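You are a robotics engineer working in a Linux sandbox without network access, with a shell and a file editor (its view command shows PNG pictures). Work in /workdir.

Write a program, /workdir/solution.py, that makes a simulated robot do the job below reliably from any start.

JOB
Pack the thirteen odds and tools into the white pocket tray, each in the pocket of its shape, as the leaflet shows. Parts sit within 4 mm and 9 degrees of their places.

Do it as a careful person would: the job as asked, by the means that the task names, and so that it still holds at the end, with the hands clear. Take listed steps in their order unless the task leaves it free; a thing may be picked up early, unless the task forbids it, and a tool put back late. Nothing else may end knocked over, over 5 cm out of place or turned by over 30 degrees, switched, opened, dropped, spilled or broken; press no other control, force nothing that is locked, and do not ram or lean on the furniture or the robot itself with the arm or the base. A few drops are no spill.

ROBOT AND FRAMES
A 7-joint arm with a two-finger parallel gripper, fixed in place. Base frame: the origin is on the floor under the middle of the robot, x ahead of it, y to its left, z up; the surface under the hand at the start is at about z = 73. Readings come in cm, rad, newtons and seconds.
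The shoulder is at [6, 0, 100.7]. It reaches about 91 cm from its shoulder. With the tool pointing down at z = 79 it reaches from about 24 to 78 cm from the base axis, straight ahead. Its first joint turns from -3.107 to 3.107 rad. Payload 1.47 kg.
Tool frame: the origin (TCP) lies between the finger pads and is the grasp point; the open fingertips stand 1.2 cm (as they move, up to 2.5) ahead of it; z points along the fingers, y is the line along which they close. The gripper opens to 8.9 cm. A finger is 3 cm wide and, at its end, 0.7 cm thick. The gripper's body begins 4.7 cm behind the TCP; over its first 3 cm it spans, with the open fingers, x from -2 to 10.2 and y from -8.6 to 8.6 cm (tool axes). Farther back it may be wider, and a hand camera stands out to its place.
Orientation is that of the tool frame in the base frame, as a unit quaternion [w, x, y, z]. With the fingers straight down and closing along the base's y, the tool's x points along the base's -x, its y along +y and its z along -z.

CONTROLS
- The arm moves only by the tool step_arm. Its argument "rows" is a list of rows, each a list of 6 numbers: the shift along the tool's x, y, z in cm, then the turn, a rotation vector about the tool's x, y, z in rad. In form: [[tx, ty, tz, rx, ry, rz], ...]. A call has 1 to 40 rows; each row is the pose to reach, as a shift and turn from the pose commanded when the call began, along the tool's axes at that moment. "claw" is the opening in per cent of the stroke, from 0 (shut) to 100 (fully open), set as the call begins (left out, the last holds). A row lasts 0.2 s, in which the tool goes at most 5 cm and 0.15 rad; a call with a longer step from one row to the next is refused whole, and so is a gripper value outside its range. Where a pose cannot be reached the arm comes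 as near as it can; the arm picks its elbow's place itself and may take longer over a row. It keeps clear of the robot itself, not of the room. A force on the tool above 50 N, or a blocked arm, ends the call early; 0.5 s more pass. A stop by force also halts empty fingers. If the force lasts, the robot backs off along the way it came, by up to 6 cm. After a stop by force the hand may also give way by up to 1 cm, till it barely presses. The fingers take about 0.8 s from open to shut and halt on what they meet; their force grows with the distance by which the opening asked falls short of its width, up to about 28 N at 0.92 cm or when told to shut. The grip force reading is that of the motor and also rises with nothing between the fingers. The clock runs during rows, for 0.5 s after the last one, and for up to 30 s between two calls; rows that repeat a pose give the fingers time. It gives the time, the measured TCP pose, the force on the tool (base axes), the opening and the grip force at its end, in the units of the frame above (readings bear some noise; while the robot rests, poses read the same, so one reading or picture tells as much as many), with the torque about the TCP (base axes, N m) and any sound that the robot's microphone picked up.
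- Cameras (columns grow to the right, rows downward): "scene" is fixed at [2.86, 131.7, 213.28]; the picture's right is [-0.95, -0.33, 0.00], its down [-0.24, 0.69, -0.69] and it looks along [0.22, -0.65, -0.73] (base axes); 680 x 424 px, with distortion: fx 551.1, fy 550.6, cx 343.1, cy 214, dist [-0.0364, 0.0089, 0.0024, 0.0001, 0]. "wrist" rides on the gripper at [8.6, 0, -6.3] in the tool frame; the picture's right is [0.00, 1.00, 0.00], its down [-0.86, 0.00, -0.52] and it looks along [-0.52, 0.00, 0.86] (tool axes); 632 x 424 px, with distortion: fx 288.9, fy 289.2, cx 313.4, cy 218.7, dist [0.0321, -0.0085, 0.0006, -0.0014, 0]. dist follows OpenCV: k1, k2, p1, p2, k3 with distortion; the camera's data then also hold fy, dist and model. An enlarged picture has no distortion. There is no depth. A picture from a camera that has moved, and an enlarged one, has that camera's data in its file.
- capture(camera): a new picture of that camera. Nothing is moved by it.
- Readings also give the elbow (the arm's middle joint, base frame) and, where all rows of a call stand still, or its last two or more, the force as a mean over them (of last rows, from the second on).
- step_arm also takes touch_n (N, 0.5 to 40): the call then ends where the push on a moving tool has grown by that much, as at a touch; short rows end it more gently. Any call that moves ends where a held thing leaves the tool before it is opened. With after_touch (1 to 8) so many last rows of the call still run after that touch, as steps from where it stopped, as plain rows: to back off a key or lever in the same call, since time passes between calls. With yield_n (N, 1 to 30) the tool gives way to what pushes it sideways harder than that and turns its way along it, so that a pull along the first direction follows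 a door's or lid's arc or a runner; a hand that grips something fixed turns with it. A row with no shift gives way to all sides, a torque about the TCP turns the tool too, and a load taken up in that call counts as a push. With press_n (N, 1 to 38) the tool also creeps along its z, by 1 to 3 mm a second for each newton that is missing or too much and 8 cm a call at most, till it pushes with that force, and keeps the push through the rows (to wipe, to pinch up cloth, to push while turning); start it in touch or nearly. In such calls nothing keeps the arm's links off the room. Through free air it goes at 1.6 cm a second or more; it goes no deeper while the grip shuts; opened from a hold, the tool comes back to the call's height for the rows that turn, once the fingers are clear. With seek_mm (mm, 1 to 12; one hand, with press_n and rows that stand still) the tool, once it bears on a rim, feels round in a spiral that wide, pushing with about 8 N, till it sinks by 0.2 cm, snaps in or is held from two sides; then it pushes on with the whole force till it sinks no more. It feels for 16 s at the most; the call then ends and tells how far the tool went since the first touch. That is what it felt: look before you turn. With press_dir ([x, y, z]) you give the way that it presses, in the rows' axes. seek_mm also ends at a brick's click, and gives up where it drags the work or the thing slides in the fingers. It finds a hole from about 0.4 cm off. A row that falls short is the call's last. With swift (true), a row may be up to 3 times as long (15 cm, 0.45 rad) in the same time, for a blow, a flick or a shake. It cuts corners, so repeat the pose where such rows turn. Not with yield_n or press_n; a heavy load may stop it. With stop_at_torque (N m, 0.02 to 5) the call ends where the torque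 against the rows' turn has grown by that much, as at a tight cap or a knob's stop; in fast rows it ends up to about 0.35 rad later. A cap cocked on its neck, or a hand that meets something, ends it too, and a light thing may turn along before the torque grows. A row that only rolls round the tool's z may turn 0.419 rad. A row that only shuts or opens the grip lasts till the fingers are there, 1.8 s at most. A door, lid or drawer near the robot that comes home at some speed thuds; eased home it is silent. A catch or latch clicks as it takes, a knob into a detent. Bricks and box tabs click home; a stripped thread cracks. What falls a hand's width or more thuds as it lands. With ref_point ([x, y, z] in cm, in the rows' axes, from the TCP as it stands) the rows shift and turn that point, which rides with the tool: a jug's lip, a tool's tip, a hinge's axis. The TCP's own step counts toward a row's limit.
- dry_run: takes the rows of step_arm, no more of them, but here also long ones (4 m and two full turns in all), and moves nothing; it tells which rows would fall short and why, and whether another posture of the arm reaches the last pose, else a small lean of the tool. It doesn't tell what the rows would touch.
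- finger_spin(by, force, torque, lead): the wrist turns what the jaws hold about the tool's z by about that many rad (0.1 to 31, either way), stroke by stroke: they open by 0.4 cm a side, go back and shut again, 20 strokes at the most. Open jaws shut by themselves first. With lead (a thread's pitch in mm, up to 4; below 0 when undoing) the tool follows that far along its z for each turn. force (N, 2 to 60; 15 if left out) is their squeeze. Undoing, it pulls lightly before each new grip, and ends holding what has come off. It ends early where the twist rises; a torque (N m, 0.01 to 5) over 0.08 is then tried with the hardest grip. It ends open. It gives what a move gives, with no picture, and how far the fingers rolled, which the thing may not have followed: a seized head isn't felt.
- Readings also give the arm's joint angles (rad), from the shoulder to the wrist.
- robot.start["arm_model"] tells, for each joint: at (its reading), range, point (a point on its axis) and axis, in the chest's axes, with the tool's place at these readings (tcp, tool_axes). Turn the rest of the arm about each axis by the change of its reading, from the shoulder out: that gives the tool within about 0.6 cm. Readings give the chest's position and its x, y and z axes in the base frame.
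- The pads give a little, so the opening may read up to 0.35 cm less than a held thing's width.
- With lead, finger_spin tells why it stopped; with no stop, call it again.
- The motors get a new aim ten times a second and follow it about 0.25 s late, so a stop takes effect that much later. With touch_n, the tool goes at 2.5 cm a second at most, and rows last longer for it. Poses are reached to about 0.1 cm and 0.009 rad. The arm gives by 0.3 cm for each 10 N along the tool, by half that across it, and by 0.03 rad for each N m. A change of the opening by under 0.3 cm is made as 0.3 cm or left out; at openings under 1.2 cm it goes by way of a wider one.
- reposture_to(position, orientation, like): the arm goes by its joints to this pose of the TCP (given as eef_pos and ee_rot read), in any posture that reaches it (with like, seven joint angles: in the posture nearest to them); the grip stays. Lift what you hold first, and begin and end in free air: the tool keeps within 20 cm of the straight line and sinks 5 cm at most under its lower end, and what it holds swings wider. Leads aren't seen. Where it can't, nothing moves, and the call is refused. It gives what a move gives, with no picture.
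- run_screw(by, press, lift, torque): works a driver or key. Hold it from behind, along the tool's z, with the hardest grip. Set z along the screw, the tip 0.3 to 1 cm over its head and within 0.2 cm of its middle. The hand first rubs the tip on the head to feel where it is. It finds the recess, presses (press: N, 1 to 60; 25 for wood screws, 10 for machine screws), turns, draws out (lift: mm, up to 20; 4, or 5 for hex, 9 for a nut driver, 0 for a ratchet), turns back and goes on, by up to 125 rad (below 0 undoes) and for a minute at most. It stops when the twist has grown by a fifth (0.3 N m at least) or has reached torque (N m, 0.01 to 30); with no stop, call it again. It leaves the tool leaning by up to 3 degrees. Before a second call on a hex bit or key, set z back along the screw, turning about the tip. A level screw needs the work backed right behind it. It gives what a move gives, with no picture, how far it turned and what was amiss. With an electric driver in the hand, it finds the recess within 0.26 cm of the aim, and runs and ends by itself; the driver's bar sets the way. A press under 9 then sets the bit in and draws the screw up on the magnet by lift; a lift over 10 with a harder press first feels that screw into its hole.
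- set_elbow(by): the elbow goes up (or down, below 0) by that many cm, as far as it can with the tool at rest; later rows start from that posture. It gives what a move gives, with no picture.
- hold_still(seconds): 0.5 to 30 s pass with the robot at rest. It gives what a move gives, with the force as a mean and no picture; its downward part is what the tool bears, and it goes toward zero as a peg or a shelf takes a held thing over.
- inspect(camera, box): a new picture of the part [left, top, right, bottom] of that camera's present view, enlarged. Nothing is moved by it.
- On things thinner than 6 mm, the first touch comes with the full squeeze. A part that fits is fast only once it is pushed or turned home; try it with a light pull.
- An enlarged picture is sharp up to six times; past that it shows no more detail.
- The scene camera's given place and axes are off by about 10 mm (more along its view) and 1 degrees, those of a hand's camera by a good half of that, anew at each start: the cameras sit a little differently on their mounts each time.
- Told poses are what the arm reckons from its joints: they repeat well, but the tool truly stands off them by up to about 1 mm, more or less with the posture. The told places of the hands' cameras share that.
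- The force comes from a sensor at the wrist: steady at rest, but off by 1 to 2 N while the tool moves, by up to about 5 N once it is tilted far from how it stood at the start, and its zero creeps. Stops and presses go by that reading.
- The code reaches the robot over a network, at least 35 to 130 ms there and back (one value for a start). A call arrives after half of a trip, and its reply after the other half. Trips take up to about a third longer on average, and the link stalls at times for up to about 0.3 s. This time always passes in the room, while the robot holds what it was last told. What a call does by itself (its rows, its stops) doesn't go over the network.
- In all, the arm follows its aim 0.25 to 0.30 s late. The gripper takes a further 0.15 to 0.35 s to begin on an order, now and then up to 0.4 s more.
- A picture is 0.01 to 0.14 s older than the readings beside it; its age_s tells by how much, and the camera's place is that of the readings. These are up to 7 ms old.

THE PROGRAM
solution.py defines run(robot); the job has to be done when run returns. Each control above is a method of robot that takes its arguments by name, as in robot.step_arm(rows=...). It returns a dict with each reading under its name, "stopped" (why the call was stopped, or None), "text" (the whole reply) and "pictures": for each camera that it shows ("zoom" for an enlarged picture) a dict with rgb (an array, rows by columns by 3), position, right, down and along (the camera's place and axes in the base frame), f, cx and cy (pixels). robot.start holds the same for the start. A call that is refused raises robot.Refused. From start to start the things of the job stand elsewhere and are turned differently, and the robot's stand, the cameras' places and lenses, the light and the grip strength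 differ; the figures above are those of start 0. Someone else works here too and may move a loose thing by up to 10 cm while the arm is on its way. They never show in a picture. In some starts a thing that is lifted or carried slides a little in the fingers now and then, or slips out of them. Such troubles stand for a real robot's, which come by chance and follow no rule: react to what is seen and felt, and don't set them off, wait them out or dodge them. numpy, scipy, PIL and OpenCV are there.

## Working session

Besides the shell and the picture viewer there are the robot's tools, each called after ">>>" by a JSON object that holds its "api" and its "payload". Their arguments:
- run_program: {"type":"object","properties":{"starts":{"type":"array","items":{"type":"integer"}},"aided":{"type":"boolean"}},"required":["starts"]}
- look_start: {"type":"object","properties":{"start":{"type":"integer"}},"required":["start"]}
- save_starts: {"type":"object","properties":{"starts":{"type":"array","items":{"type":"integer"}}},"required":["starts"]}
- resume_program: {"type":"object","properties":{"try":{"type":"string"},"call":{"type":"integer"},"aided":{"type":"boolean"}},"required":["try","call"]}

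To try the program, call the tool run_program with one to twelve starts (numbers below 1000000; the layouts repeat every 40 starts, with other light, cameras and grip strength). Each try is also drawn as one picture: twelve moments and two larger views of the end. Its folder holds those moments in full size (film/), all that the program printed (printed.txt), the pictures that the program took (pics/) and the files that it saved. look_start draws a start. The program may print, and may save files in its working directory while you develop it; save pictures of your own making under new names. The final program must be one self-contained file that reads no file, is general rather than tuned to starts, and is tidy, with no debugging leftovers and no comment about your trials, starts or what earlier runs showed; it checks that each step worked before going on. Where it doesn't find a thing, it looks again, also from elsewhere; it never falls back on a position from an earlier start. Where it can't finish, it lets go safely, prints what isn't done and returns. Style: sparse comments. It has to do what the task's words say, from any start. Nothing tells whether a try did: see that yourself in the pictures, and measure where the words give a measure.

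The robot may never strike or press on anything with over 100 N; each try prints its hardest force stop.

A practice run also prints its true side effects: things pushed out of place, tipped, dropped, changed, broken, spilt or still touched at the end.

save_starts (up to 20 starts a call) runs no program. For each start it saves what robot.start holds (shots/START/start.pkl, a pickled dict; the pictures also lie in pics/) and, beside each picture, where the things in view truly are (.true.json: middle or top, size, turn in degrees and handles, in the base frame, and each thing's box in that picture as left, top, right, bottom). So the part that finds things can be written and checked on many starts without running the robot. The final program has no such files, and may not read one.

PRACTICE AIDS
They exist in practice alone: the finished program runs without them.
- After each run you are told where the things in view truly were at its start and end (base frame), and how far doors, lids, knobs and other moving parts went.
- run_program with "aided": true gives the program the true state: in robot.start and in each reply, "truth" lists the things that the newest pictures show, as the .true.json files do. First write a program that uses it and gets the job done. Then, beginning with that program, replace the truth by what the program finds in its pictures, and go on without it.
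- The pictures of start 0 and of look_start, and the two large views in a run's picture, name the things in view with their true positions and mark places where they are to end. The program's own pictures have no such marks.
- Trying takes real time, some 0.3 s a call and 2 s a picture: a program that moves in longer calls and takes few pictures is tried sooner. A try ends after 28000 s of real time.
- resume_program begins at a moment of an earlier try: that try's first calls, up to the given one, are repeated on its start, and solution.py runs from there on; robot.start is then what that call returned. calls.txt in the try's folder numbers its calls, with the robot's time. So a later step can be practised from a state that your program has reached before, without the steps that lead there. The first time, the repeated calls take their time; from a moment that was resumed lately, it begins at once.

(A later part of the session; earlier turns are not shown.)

View /tmp/a.png

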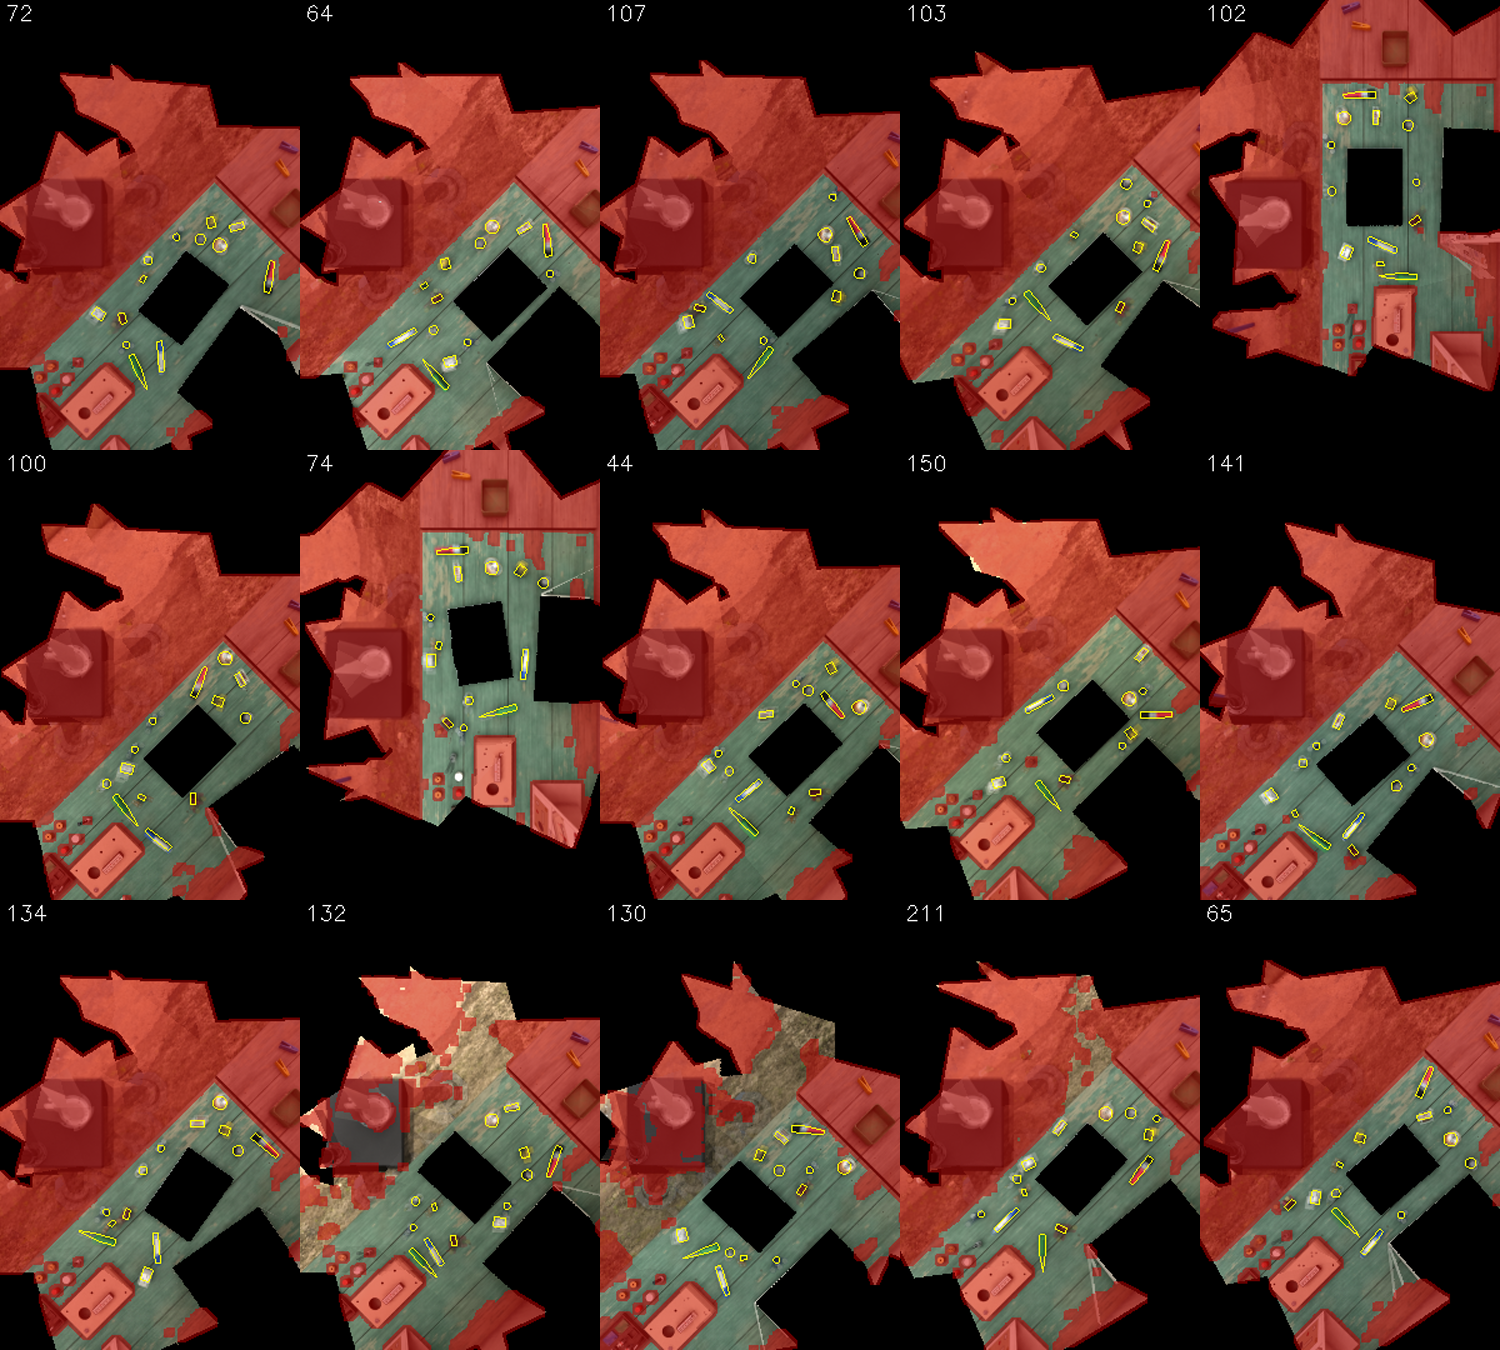

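```bash
cd /workdir; ls; wc -l src/*.py; cat build.sh; cat src/f_job.py
```

```text
build.sh
dev
pics
runs
shots
solution.py
src
start0
   180 src/a_geom.py
    50 src/b_colours.py
    54 src/b_models.py
   120 src/b_parts.py
   195 src/c_vision.py
   111 src/c_wtable.py
   200 src/c_zfind.py
   172 src/d_arm.py
   367 src/e_plan.py
   652 src/f_job.py
  2101 total
#!/bin/sh
cd /workdir && cat src/*.py > dev/lib.py
[ "$1" = sol ] && python dev/strip.py
[ "$1" = dev ] && cat dev/lib.py dev/log_tail.py dev/run_tail.py > solution.py
exit 0


# ---------------------------------------------------------------- the job

TABLE_GUESS = 73.0
SEEN = 0.36
PATIENCE = 2400
SURVEY = ((0, 41, 0), (0.35, 38, -0.4), (0.9, 42, -0.3), (0.5, 55, 0.15),
          (0, 57, 0.24), (-0.5, 55, 0.15), (-0.9, 42, -0.3), (-0.35, 38, -0.4))
SLIDES = ((0, 0), (0.5, 0), (1.1, 0), (0.4, 0.25), (0.4, -0.25), (0.4, 0.6), (0.4, -0.6))
NUDGES = ((0, 0), (0, 0), (0.14, 0), (-0.14, 0), (0, 0.12), (0, -0.12))


def trace(*a):
    pass


class Job:
    def __init__(self, robot):
        self.robot, self.arm, self.scene = robot, Arm(robot), Scene()
        self.held = self.grip = None
        self.sway = self.hunts = 0

    # ------------------------------------------------ getting about

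    def load_points(self, opening):
        points = hand_points(round(opening, 1))
        if self.held is None:
            return points
        return np.vstack([points, apply(self.grip, self.held.part.surface[0][::2])])

    def above(self, tool, opening, level):
        """The tool raised till all that it bears is above this level."""
        return shifted(tool, UP * max(0, level - apply(tool, self.load_points(opening))[:, 2].min()))

    def route(self, goal, opening):
        """Polar corners from here to the goal: up, across at a height that clears everything, and down."""
        scene, points = self.scene, self.load_points(max(opening, self.arm.opening))
        ends = self.arm.polar(), to_polar(goal)
        lowest = [apply(from_polar(end), points)[:, 2].min() - scene.table for end in ends]
        keep_low = self.held and all(item.T is not None for item in scene.items)
        best = None
        for height in (4.2, 6, 8.5, 11, 15)[0 if keep_low else 2:]:
            a, b = (end + np.eye(6)[2] * max(0, height - low) for end, low in zip(ends, lowest))
            for radius in (99, 56, 44):
                corners = [a] + [np.r_[end[0], radius, end[2:]] for end in (a, b) if end[1] > radius] + [b]
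                poses = [T for p, q in zip(corners, corners[1:]) for T in between(p, q, 1.5, 0.12)]
                gap = min(min(scene.clearance(apply(T, points), self.held), 4 * strain(T)[0]) for T in poses)
                if any(scene.cluttered(apply(T, points)) for T in poses):
                    gap = min(gap, 0)
                if best is None or gap > best[0] + 0.2:
                    best = gap, [a] + corners + [b, ends[1]]
                if gap > 1.3:
                    return best[1]
        return best[1]

    def travel(self, goal, opening=None):
        arm = self.arm
        if np.linalg.norm(goal[:2, 3] - arm.aim[:2, 3]) < 1.2 and angle_between(goal, arm.aim) < 0.1:
            guard = {"touch_n": 6} if self.held and goal[2, 3] < arm.aim[2, 3] else {}
            return arm.line(goal, opening=opening, **guard)
        for again in (False, True):
            if again and not self.unwind():
                break
            poses = arm.path(self.route(goal, opening or arm.opening))
            if arm.can_follow(poses):
                return arm.follow(poses, opening)
        return False

    def unwind(self):
        """Takes the arm up into free air and there into its plain posture."""
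        arm = self.arm
        polar = arm.polar()
        high = np.array([polar[0], 40, self.scene.table + 35, 0, 0, 0])
        arm.rise(4)
        arm.follow(arm.path(self.route(from_polar(high + np.eye(6)[5] * np.clip(polar[5], -2, 2)), arm.opening)))
        return arm.tool[2, 3] > self.scene.table + 20 and arm.reposture(high)

    def straighten(self):
        if self.arm.joints[5] < 0 or abs(self.arm.joints[4]) > 1.3:
            self.unwind()
        self.arm.raise_elbow()

    def station(self, bearing, radius, lean, height=32):
        return from_polar([bearing, radius, self.scene.table + height, 0, -CAMERA_PITCH - lean, 0])

    def station_over(self, T, height, aside=0, back=0):
        bearing, radius = to_polar(T)[:2]
        near = np.clip(radius, 34 + back, 60)
        return self.station(bearing + aside / near, near - back, max(-0.55, (radius - near) / 45 - 0.28), height)

    def look(self, box=None):
        view = self.arm.look(box)
        self.mark_known(view)
        return view

    def mark_known(self, view):
        view.known[:] = 0
        if self.scene.leaflet is not None:
            view.cover(view.known, apply(self.scene.leaflet, LEAFLET.points))
        view.cover(view.known, apply(self.scene.tray, TRAY_BULK.points))
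        view.odds_cache.clear()

    def zoom(self, view, points):
        uv = view.project(points)
        half = np.clip(np.abs(uv - uv.mean(0)).max(0) + 15, view.size / 11, view.size / 2)
        middle = np.clip(uv.mean(0), half, view.size - half)
        return self.look([*(middle - half), *(middle + half)])

    def look_twice(self, view):
        """This view and one from beside it, so that heights can be told."""
        arm, scene = self.arm, self.scene
        level = self.above(arm.aim, arm.opening, scene.table + 8.5)
        goals = [shifted(level, 8 * side * unit(arm.aim[:3, 1] * (1, 1, 0))) for side in (1, -1)]
        goal = min(goals, key=lambda T: scene.room_cost(T, arm.opening) + posture_cost(T)
                   + 0.01 * np.linalg.norm((T - scene.tray)[:2, 3]))
        poses = straight(arm.aim, level, 2) + straight(level, goal, 2)
        if scene.room_cost(goal, arm.opening) < np.inf and arm.can_follow(poses) and arm.follow(poses):
            return [view, self.look()]
        return [view]

    # ------------------------------------------------ the first look round

    def survey(self):
        arm, scene = self.arm, self.scene
        start = [View(picture) for picture in self.robot.start["pictures"].values()]
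        scene.tray = upright(best_tray(find_tray(view, TABLE_GUESS) for view in start).T, TABLE_GUESS)
        high = arm.polar()
        high[1:3] = min(high[1], 45), max(high[2], scene.table + 31)
        arm.follow(arm.path([high]), STROKE, settle=0)
        views = self.look_round(to_polar(scene.tray)[0])
        fit = best_tray(find_tray(view, scene.table) for view in views[::4])
        if fit.support < 0.5:
            views += self.look_round(-to_polar(scene.tray)[0])
            fit = best_tray(find_tray(view, scene.table) for view in views)
        if fit.support < 0.5:
            return False
        scene.tray = upright(fit.T, scene.table)
        close = self.calibrate(views)
        if not close:
            return False
        for view in views + close:
            view.pose = view.told @ arm.fix
            self.mark_known(view)
        scene.leaflet = find_leaflet(views, scene.tray)
        for view in views + close:
            self.mark_known(view)
        parts = dict.fromkeys(item.part for item in scene.items)
        self.assign([lead for part in parts for view in views for lead in self.scan(view, part)], scene.items)
        for view in close:
            self.refresh([view])
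        rating, _, T = max((lead for view in views for lead in self.scan(view, AERIAL)),
                           key=lambda lead: lead[0], default=(0, None, None))
        scene.aerial = T if rating > SEEN - 0.04 else None
        trace('aerial', round(rating, 2), T is not None and T[:3, 3].round(1))
        for item in scene.items:
            if item.T is None:
                self.hunt(item, fallen=False)
        scene.map_table(views)
        return True

    def look_round(self, bearing):
        views = []
        for turn, radius, lean in SURVEY:
            self.arm.follow(self.arm.path([to_polar(self.station(bearing + turn, radius, lean))]))
            if not views:
                self.arm.raise_elbow()
            views.append(self.arm.look())
        return views

    def calibrate(self, views):
        """Learns how the camera really sits on the hand from four views of the tray; returns them if it did."""
        arm, scene = self.arm, self.scene
        for tolerance in (0.25, 0.25, 0.35, 0.5):
            bearing, radius = to_polar(scene.tray)[:2]
            close = []
            for twist, height, lean in ((-2.2, 14, 0), (-1.1, 18, 0.3), (1.1, 18, 0.3), (2.2, 14, 0)):
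                T = from_polar([bearing, radius - 2, scene.table + height, 0, 0, twist]) @ pose(turn=(0, lean, 0))
                arm.follow(arm.path([to_polar(T)]))
                close.append(arm.look())
            fits = [(view, tray_near(view, scene.tray)) for view in views + close]
            sightings = [(view, fit.T) for view, fit in fits if fit.support > 0.6 and fit.seen > 180]
            if sum(view in close for view, _ in sightings) >= 3:
                arm.fix, scene.tray, left = calibrate(sightings, scene.tray)
                arm.mount = frame(*np.mean([inv(view.reading) @ view.told for view in close], 0)[:3].T)
                trace('calibrated', arm.fix[:3, 3].round(2), scene.tray[:3, 3].round(2), left.round(2))
                if np.sort(left)[-2] < tolerance:
                    return close
            arm.follow(arm.path([to_polar(self.station(bearing, radius - 6, 0))]))
            views = [arm.look()]
            scene.tray = upright(find_tray(views[0], scene.table).T, scene.table)

    def scan(self, view, part, fallen=False):
        """Looks for the part all over the picture; gives leads as (rating, part, pose)."""
        scene, tumbles = self.scene, UPRIGHT + part.tumbles() * fallen
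        centre = view.on_level([view.centre], scene.table)[0]
        fits = search(view, part, scene.table, centre, 42, scene.things() + [(TRAY_BULK, scene.tray)], tumbles)
        if fallen:
            fits += [fit for fit in search_tray(view, part, scene.tray, scene.things())
                     if scene.over_tray(apply(fit.T, part.middle), 3)]
        return [(fit.rating * min(1, fit.visible + 0.2), part, fit.T) for fit in fits]

    def assign(self, leads, items, least=SEEN):
        """Gives the best leads to those of the items that are lost."""
        scene = self.scene
        for rating, part, T in sorted(leads, key=lambda lead: -lead[0]):
            middle = apply(T, part.middle)
            item = next((item for item in items if item.part is part and item.T is None), None)
            if (item and np.linalg.norm(middle - scene.tray[:3, 3]) < 62
                    and rating > least + 0.25 * sum(np.linalg.norm(middle - lead) < 2 for lead in item.false_leads)
                    and all(shape.distance(apply(inv(P), middle[None]))[0] > 0.6 for shape, P in scene.things())):
                item.put(T, rating > 0.6)
                trace('found', item.name, round(rating, 2), middle.round(1), T[2, :3].round(1))

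    # ------------------------------------------------ keeping track

    def sight_tray(self, views):
        """Brings the tray's pose up to date. None if too little of it shows, False if it isn't where it was."""
        scene = self.scene
        fit = fit_pose(views, TRAY, scene.tray, (0.5, 0.5, 0.08, 0.004, 0.004, 0.05), 0.35, scene.things())
        if fit.seen < 60:
            return None
        if fit.support < 0.5:
            trace('tray lost', round(fit.support, 2), fit.seen)
            return False
        scene.move_tray(upright(fit.T, scene.table))
        return fit

    def regain_tray(self):
        scene = self.scene
        for aside, back in ((0, 0), (12, 6), (-12, 6)):
            self.travel(self.station_over(scene.tray, 24, aside, back))
            view = self.arm.look()
            if self.held:
                view.cover(view.blind, apply(view.tool @ self.grip, self.held.part.points))
            fit = find_tray(view, scene.table, scene.load())
            trace('tray again', round(fit.support, 2), fit.seen, (fit.T - scene.tray)[:3, 3].round(1))
            if fit.support > 0.5:
                scene.move_tray(upright(fit.T, scene.table))
                return True
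        return False

    def sight(self, views, item, thorough):
        """The best fit of the item where it should be, or else near there; None if it can't be seen from here."""
        scene, part, view = self.scene, item.part, views[0]
        things = scene.things(item) + [(TRAY_BULK, scene.tray)]
        mask = masked(view, things, apply(item.T, part.middle))
        if judge(view, part, Fit(item.T), mask).visible < 0.5:
            return None
        plain = [view.without(TRAY.rims(scene.tray)) for view in views] if scene.near_tray(item) else views
        fit = (fit_in_depth(plain, part, item.T, things) if len(views) > 1
               else fit_pose(plain, part, item.T, LYING, 0.4, things))
        fit.rating = max(judge(view, part, fit, mask).rating, 0.8 * fit.support * item.sure)
        if fit.rating > SEEN + 0.1:
            return fit
        fits = search(view, part, scene.table, item.T[:3, 3], 15, things, UPRIGHT + part.tumbles() * thorough)
        if len(views) > 1:
            leads = sorted(search_tray(view, part, scene.tray, scene.things(item)), key=lambda lead: -lead.rating)
            fits += [judge(view, part, fit_in_depth(plain, part, lead.T, things), mask) for lead in leads[:2]]
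        return max([fit] + fits, key=lambda fit: fit.rating)

    def refresh(self, views, first=None):
        """Checks the tray and the loose parts near the hand; the first counts as lost if it isn't there."""
        scene = self.scene
        if self.sight_tray(views) is False:
            self.regain_tray()
            return False
        for item in sorted(scene.items, key=lambda item: item is not first):
            if item.T is None or item.packed or item is self.held:
                continue
            if item is not first and np.linalg.norm((item.T - views[0].tool)[:2, 3]) > 24:
                continue
            fit = self.sight(views if item is first else views[:1], item, item is first)
            trace('sight', item.name, fit and (round(fit.rating, 2), round(fit.support, 2), round(fit.visible, 2), (fit.T - item.T)[:3, 3].round(2))) if item is first or fit and (fit.rating < SEEN + 0.1 or np.linalg.norm((fit.T - item.T)[:3, 3]) > 1) else 0
            if fit and fit.rating > SEEN - 0.1 * (item.sure and np.linalg.norm((fit.T - item.T)[:3, 3]) < 0.5):
                item.update(fit.T, item.sure or item is first)
            elif item is first:
                item.false_leads.append(apply(item.T, item.part.middle))
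                item.T = None
        return True

    def look_closely(self, item, view):
        """Reads from an enlarged picture which way up and round the part is, if that is open. True if it did."""
< truncated lines 310-378 >
        """Brings the open fingers just over the part, as often as it takes; returns the move that then holds."""
        scene, part = self.scene, item.part
        move, low, stuck = None, False, False
        for _ in range(10):
            move, planned = move or self.choose(item), item.T
            top = apply(planned, part.points)[:, 2].max()
            if move:
                level = top + 0.8 if low else max(top + 2, scene.table + 8.5)
                arrived = self.travel(self.above(move.pick(planned), move.opening, level), move.opening)
            elif stuck:
                if not (part is BRUSH and item.T[2, 2] < 0.7 and self.drag(item, tipping=True)):
                    self.drag(item, tipping=False)
                return None
            else:
                arrived, low, stuck = self.travel(self.station_over(planned, 14), STROKE), False, True
            if not arrived:
                move, low = None, False
                continue
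            views = [self.look()]
            if not low and scene.near_tray(item):
                views = self.look_twice(views[0])
            if not self.refresh(views, item):
                move, low = None, False
            elif item.T is None or len(views) > 1 and self.accept(item, views[-1]):
                return None
            elif np.linalg.norm((item.T - planned)[:3, 3]) > 4:
                move, low, stuck = None, False, False
            elif (self.look_closely(item, views[-1]) or move is None
                  or np.linalg.norm((item.T - planned)[:3, 3]) > 1 or angle_between(item.T, planned) > 0.15
                  or not low and self.note_roll(item, views[0])):
                move, low = None, False
            elif item.roll and not scene.near_tray(item) and self.drag(item, tipping=True):
                return None
            elif scene.pick_cost(item, item.T, move)[0] == np.inf:
                move, low = None, True
            elif low:
                return move
            else:
                low = True
        return None

    def note_roll(self, item, view):
        """Reads whether the screwdriver has rolled, unless that can't be put right; True if this is news."""
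        before = item.roll
        item.roll = read_roll(view, item.T) if item.part is SCREWDRIVER and item.times_rolled < 8 else 0
        item.times_rolled += item.roll != 0
        return bool(item.roll) != bool(before)

    def drag(self, item, tipping):
        """Draws the part a little way, or tips it over, with the shut fingertips; False if there is no way to."""
        arm = self.arm
        for tool, way in self.scene.drags(item, arm.aim, tipping)[:6]:
            if self.travel(shifted(tool, 2 * UP), 0):
                trace('drag', item.name, way.round(1))
                arm.line(shifted(tool, -0.8 * UP), step=0.3, touch_n=3)
                arm.line(shifted(arm.aim, way), step=0.25, press_n=4, press_dir=(-arm.aim[2, :3]).tolist(), touch_n=15)
                arm.rise(7)
                item.T, item.roll = None, 0
                return True
        return False

    def take(self, item, move):
        """Goes down and grips; True if the fingers then hold the part."""
        arm = self.arm
        pick = move.pick(item.T)
        arm.line(shifted(pick, UP * (arm.aim - pick)[2, 3]), settle=0)
        down = arm.line(pick, step=0.4, touch_n=5)
        if not down and (arm.tool - pick)[2, 3] < 0.5:
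            down = arm.rise(0.15)
        trace('down', down, (arm.tool - pick)[:3, 3].round(2))
        if down:
            arm.slipped_at = None
            arm.grip(0)
            trace('gripped', arm.opening, move.width)
            least = min(move.width, np.ptp(item.part.body, axis=1) @ np.abs(move.hand[:3, 1]))
            if least - 0.55 < arm.opening < move.width + 0.4:
                move.width = min(move.width, arm.opening + 0.2)
                self.sight_grip(self.look(), item, move)
                return True
            arm.grip(move.opening)
        self.back_off(item)
        return False

    def sight_grip(self, view, item, move):
        """Notes how the part sits in the fingers, which have centred it and turned it into line."""
        part, pads = item.part, pad_frame(view.tool, move.width)
        T = view.tool @ inv(move.hand)
        off = apply(move.swung(item.T), part.middle) - apply(T, part.middle)
        T = shifted(T, off - pads[:3, 1] * (off @ pads[:3, 1]))
        turn, lean = np.abs(move.skew)
        spread = (0.08 + 0.3 * turn + lean, 0.03, 0.04 + lean, 0.004, 0.005 + 0.2 * lean, 0.005)
        fit = fit_pose([view], part, T, spread, 0.2 + 0.3 * turn + lean, base=pads)
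        trace('in hand', round(fit.support, 2), fit.seen, (fit.T - T)[:3, 3].round(2), turn_of(fit.T @ inv(T)).round(3))
        self.held, self.grip = item, inv(view.tool) @ (fit.T if fit.support > 0.4 else T)
        self.sway = np.linalg.norm(view.tool[:2, 2])

    def back_off(self, item):
        level = max(apply(item.T, item.part.points)[:, 2].max() + 1.5, self.scene.table + 8.5)
        self.arm.line(self.above(self.arm.aim, self.arm.opening, level), step=1.2)

    # ------------------------------------------------ setting it down

    def holds(self, move):
        return self.arm.opening > move.width - 0.7 and self.arm.slipped_at is None

    def sight_held(self, view):
        """Checks whether the part has sunk in the fingers, or swung round the pads."""
        part, T, pads = self.held.part, view.tool @ self.grip, pad_frame(view.tool, self.arm.opening)
        aside = 0.03 + 0.3 * (self.sway + np.linalg.norm(view.tool[:2, 2]))
        best = fit_pose([view], part, T, (0.03, 0.02, 0.02, 0.003, 0.005, 0.003), 0.1).support
        trace('held', round(best, 2))
        for drop, pitch in SLIDES:
            if best > (0.42 if pitch else 0.75):
                break
            guess = pads @ pose((0, 0, -drop), (0, pitch, 0)) @ inv(pads) @ T
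            spread = (aside + 0.2, 0.015, 0.4, 0.003, 0.12, 0.003) if pitch else (aside, 0.015, 0.4, 0.003, 0.015, 0.003)
            fit = fit_pose([view], part, guess, spread, 0.3, base=pads)
            sunk = (apply(T, part.middle) - apply(fit.T, part.middle))[2]
            if fit.support > best + 0.25 or fit.support > best + 0.1 and sunk > 0.12 and not pitch:
                best, self.grip = fit.support, inv(view.tool) @ fit.T
                trace('  slid', round(best, 2), (apply(inv(pads) @ fit.T, part.middle) - apply(inv(pads) @ T, part.middle)).round(2), turn_of(inv(pads) @ fit.T @ inv(T) @ pads).round(3))
        self.held.T = self.held.last = view.tool @ self.grip

    def deliver(self, item, move):
        """Carries the part over its target, lines it up by sight and lowers it; True if it went down all the way."""
        arm, scene = self.arm, self.scene
        floor = scene.table + TRAY_TOP if move.home else apply(move.target, item.part.points)[:, 2].min()
        nudges, gap = list(NUDGES), 2.0 if all(other.T is not None for other in scene.items) else 6.0
        goal = scene.target(move) @ inv(self.grip)
        for _ in range(14):
            arrived = self.travel(self.above(goal, move.width, floor + gap))
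            if not self.holds(move) or not nudges or arm.stopped:
                return False
            view = self.look()
            self.sight_held(view)
            tray = self.sight_tray([view])
            if move.home and not tray:
                if not self.regain_tray():
                    return False
                goal, gap = scene.target(move) @ inv(self.grip), 2.0
                continue
            target = tray.T @ move.target if move.home else move.target
            goal = target @ inv(self.grip)
            raised = scene.headroom(goal, move.width, move.home)
            if posture_cost(goal) + scene.place_cost(item, goal, move, 0.2) == np.inf:
                trace('no room', round(raised, 2))
                return False
            miss = np.linalg.norm(apply(target - item.T, item.part.points)[:, :2], axis=1).max()
            trace('line up', round(miss, 2), round(tray.support, 2) if tray else tray)
            if not arrived or miss > 0.3 or gap > 1:
                gap = 0.5 if miss < 1.5 else 2.0
                continue
            end = shifted(goal, np.r_[(goal[:2, :2] @ nudges.pop(0)), raised])
            arm.line(self.above(end, move.width, floor + 0.4), settle=1)
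            arm.line(end, step=0.14, touch_n=4)
            short = (arm.tool - end)[2, 3]
            trace('lowered', round(short, 2), bool(arm.stopped), 'to seat', round(raised, 2), (arm.tool - end)[:2, 3].round(2))
            item.T = item.last = arm.tool @ self.grip
            entered = item.part.depth - raised - short
            if not move.home or entered > (0.2 if short < 0.35 else 0.45 * item.part.depth):
                return self.holds(move)
        return False

    def set_down(self, item, move, origin):
        """Puts a part that can't be delivered back where it lay, or failing that straight down."""
        arm = self.arm
        if not self.deliver(item, Move(move.hand, move.width, move.skew, origin)) and self.holds(move):
            below = shifted(arm.aim, np.r_[(origin @ move.hand - arm.aim)[:2, 3], -99])
            goal = self.above(below, move.width, self.scene.table)
            self.travel(shifted(goal, 4 * UP))
            arm.line(shifted(arm.aim, UP * (goal - arm.aim)[2, 3]), step=0.3, touch_n=3)
            item.T = item.last = arm.tool @ self.grip

    def accept(self, item, view):
        """Counts the part as packed if it lies in its pocket, the right way round."""
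        scene = self.scene
        if scene.is_home(item):
            self.look_closely(item, view)
        item.packed = scene.is_home(item)
        if item.packed:
            item.T = item.last = scene.seat(item)
        return item.packed

    def seated(self, views, item):
        """Whether the pictures show the part home in its pocket; if not, notes where it is."""
        scene, part = self.scene, item.part
        seat, things = scene.seat(item), scene.things(item) + [(TRAY_BULK, scene.tray)]

        def rated(prior, spread, reach):
            fit = fit_pose(views, part, prior, spread, reach, things)
            middle, floor = apply(fit.T, part.middle), scene.table + TRAY_TOP
            best = max(judge(view, part, fit, masked(view, things, middle), floor).rating for view in views)
            return best, settle(part, fit.T)

        rating, T = rated(seat, SEATED, 0.25)
        trace('seated', item.name, round(rating, 2), (T - seat)[:3, 3].round(2))
        for lift in (0, 0.5, 1) if rating < 0.5 else ():
            other = rated(shifted(seat, lift * part.depth * UP), ASKEW, 0.5)
            if other[0] > max(rating + 0.1, 0.48):
                rating, T = other
                trace('  askew', round(rating, 2), (T - seat)[:3, 3].round(2), turn_of(inv(seat) @ T).round(2))
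        item.T = item.last = T
        if rating > 0.4:
            return self.accept(item, views[-1])
        item.T, item.packed = None, False
        return False

    def check(self, item):
        views = self.look_twice(self.look())
        if self.sight_tray(views) is False and self.regain_tray():
            views = self.look_twice(self.look())
        return self.seated(views, item)

    def carry(self, item, move):
        """Takes the part to its target, lets go, and sees what became of it."""
        arm, origin = self.arm, move.swung(item.T)
        delivered = self.deliver(item, move)
        if not delivered and self.holds(move):
            item.failed_picks.append(origin @ move.hand)
            self.set_down(item, move, origin)
        slipped = not self.holds(move)
        self.held = None
        if slipped:
            trace('slipped', item.name)
            item.T = item.last = (arm.tool if arm.slipped_at is None else arm.slipped_at) @ self.grip
        if slipped or origin[2, 2] < 0.9:
            item.doubt()
        item.blank_faces = [(item.T @ inv(origin))[:3, :3] @ normal for normal in item.blank_faces]
        arm.grip(move.width + 1.0)
        self.back_off(item)
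        if move.home and (delivered or np.linalg.norm((item.T - self.scene.target(move))[:2, 3]) < 2):
            self.check(item)
        elif slipped:
            item.T = None

    def pack(self, item):
        vain_hunts = 0
        for _ in range(14):
            if item.packed or vain_hunts == 2 or self.arm.clock > PATIENCE:
                return
            self.straighten()
            if item.T is None and not self.hunt(item):
                vain_hunts += 1
            elif move := self.close_in(item):
                if self.take(item, move):
                    self.carry(item, move)
                else:
                    item.failed_picks.append(move.pick(item.T))

    def inspect(self):
        """Looks over the packed tray once more."""
        self.straighten()
        for _ in range(2):
            views = []
            for aside in (-6, 6):
                self.travel(self.station_over(self.scene.tray, 18, aside), STROKE)
                views.append(self.look())
            if self.sight_tray(views) or not self.regain_tray():
                break
        for item in self.scene.items:
            if item.packed:
                self.seated(views, item)

    def let_go(self):
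        """Sets down whatever the fingers hold, straight below them, and lifts the hand clear."""
        arm, item = self.arm, self.held
        if item:
            goal = self.above(shifted(arm.aim, -99 * UP), arm.opening, self.scene.table)
            arm.line(goal, step=0.3, touch_n=3)
            arm.grip(min(arm.opening + 1.2, STROKE))
            item.T, item.last, self.held = None, arm.tool @ self.grip, None
        arm.line(self.above(arm.aim, arm.opening, self.scene.table + 12), step=1.2)

    def attempt(self, step, *items):
        """Runs a step; if it breaks off, says why and leaves the hand empty and clear."""
        try:
            return step(*items)
        except (self.robot.Refused, ArithmeticError, LookupError, TypeError, ValueError) as error:
            trace('BROKE', __import__('traceback').format_exc())
            print(f"Broke off: {step.__name__}", *(item.name for item in items), f"({error})")
            if self.scene.tray is not None:
                self.let_go()

    def run(self):
        items = self.scene.items
        if not (self.attempt(self.survey) or self.attempt(self.survey)):
            print("Not done: the tray can't be made out, so nothing is packed.")
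            return
        for _ in range(3):
            for item in items:
                self.attempt(self.pack, item)
            self.attempt(self.inspect)
            if all(item.packed for item in items) or self.arm.clock > PATIENCE:
                break
        if left := [item.name for item in items if not item.packed]:
            print("Not done:", ", ".join(left))


def run(robot):
    Job(robot).run()
```

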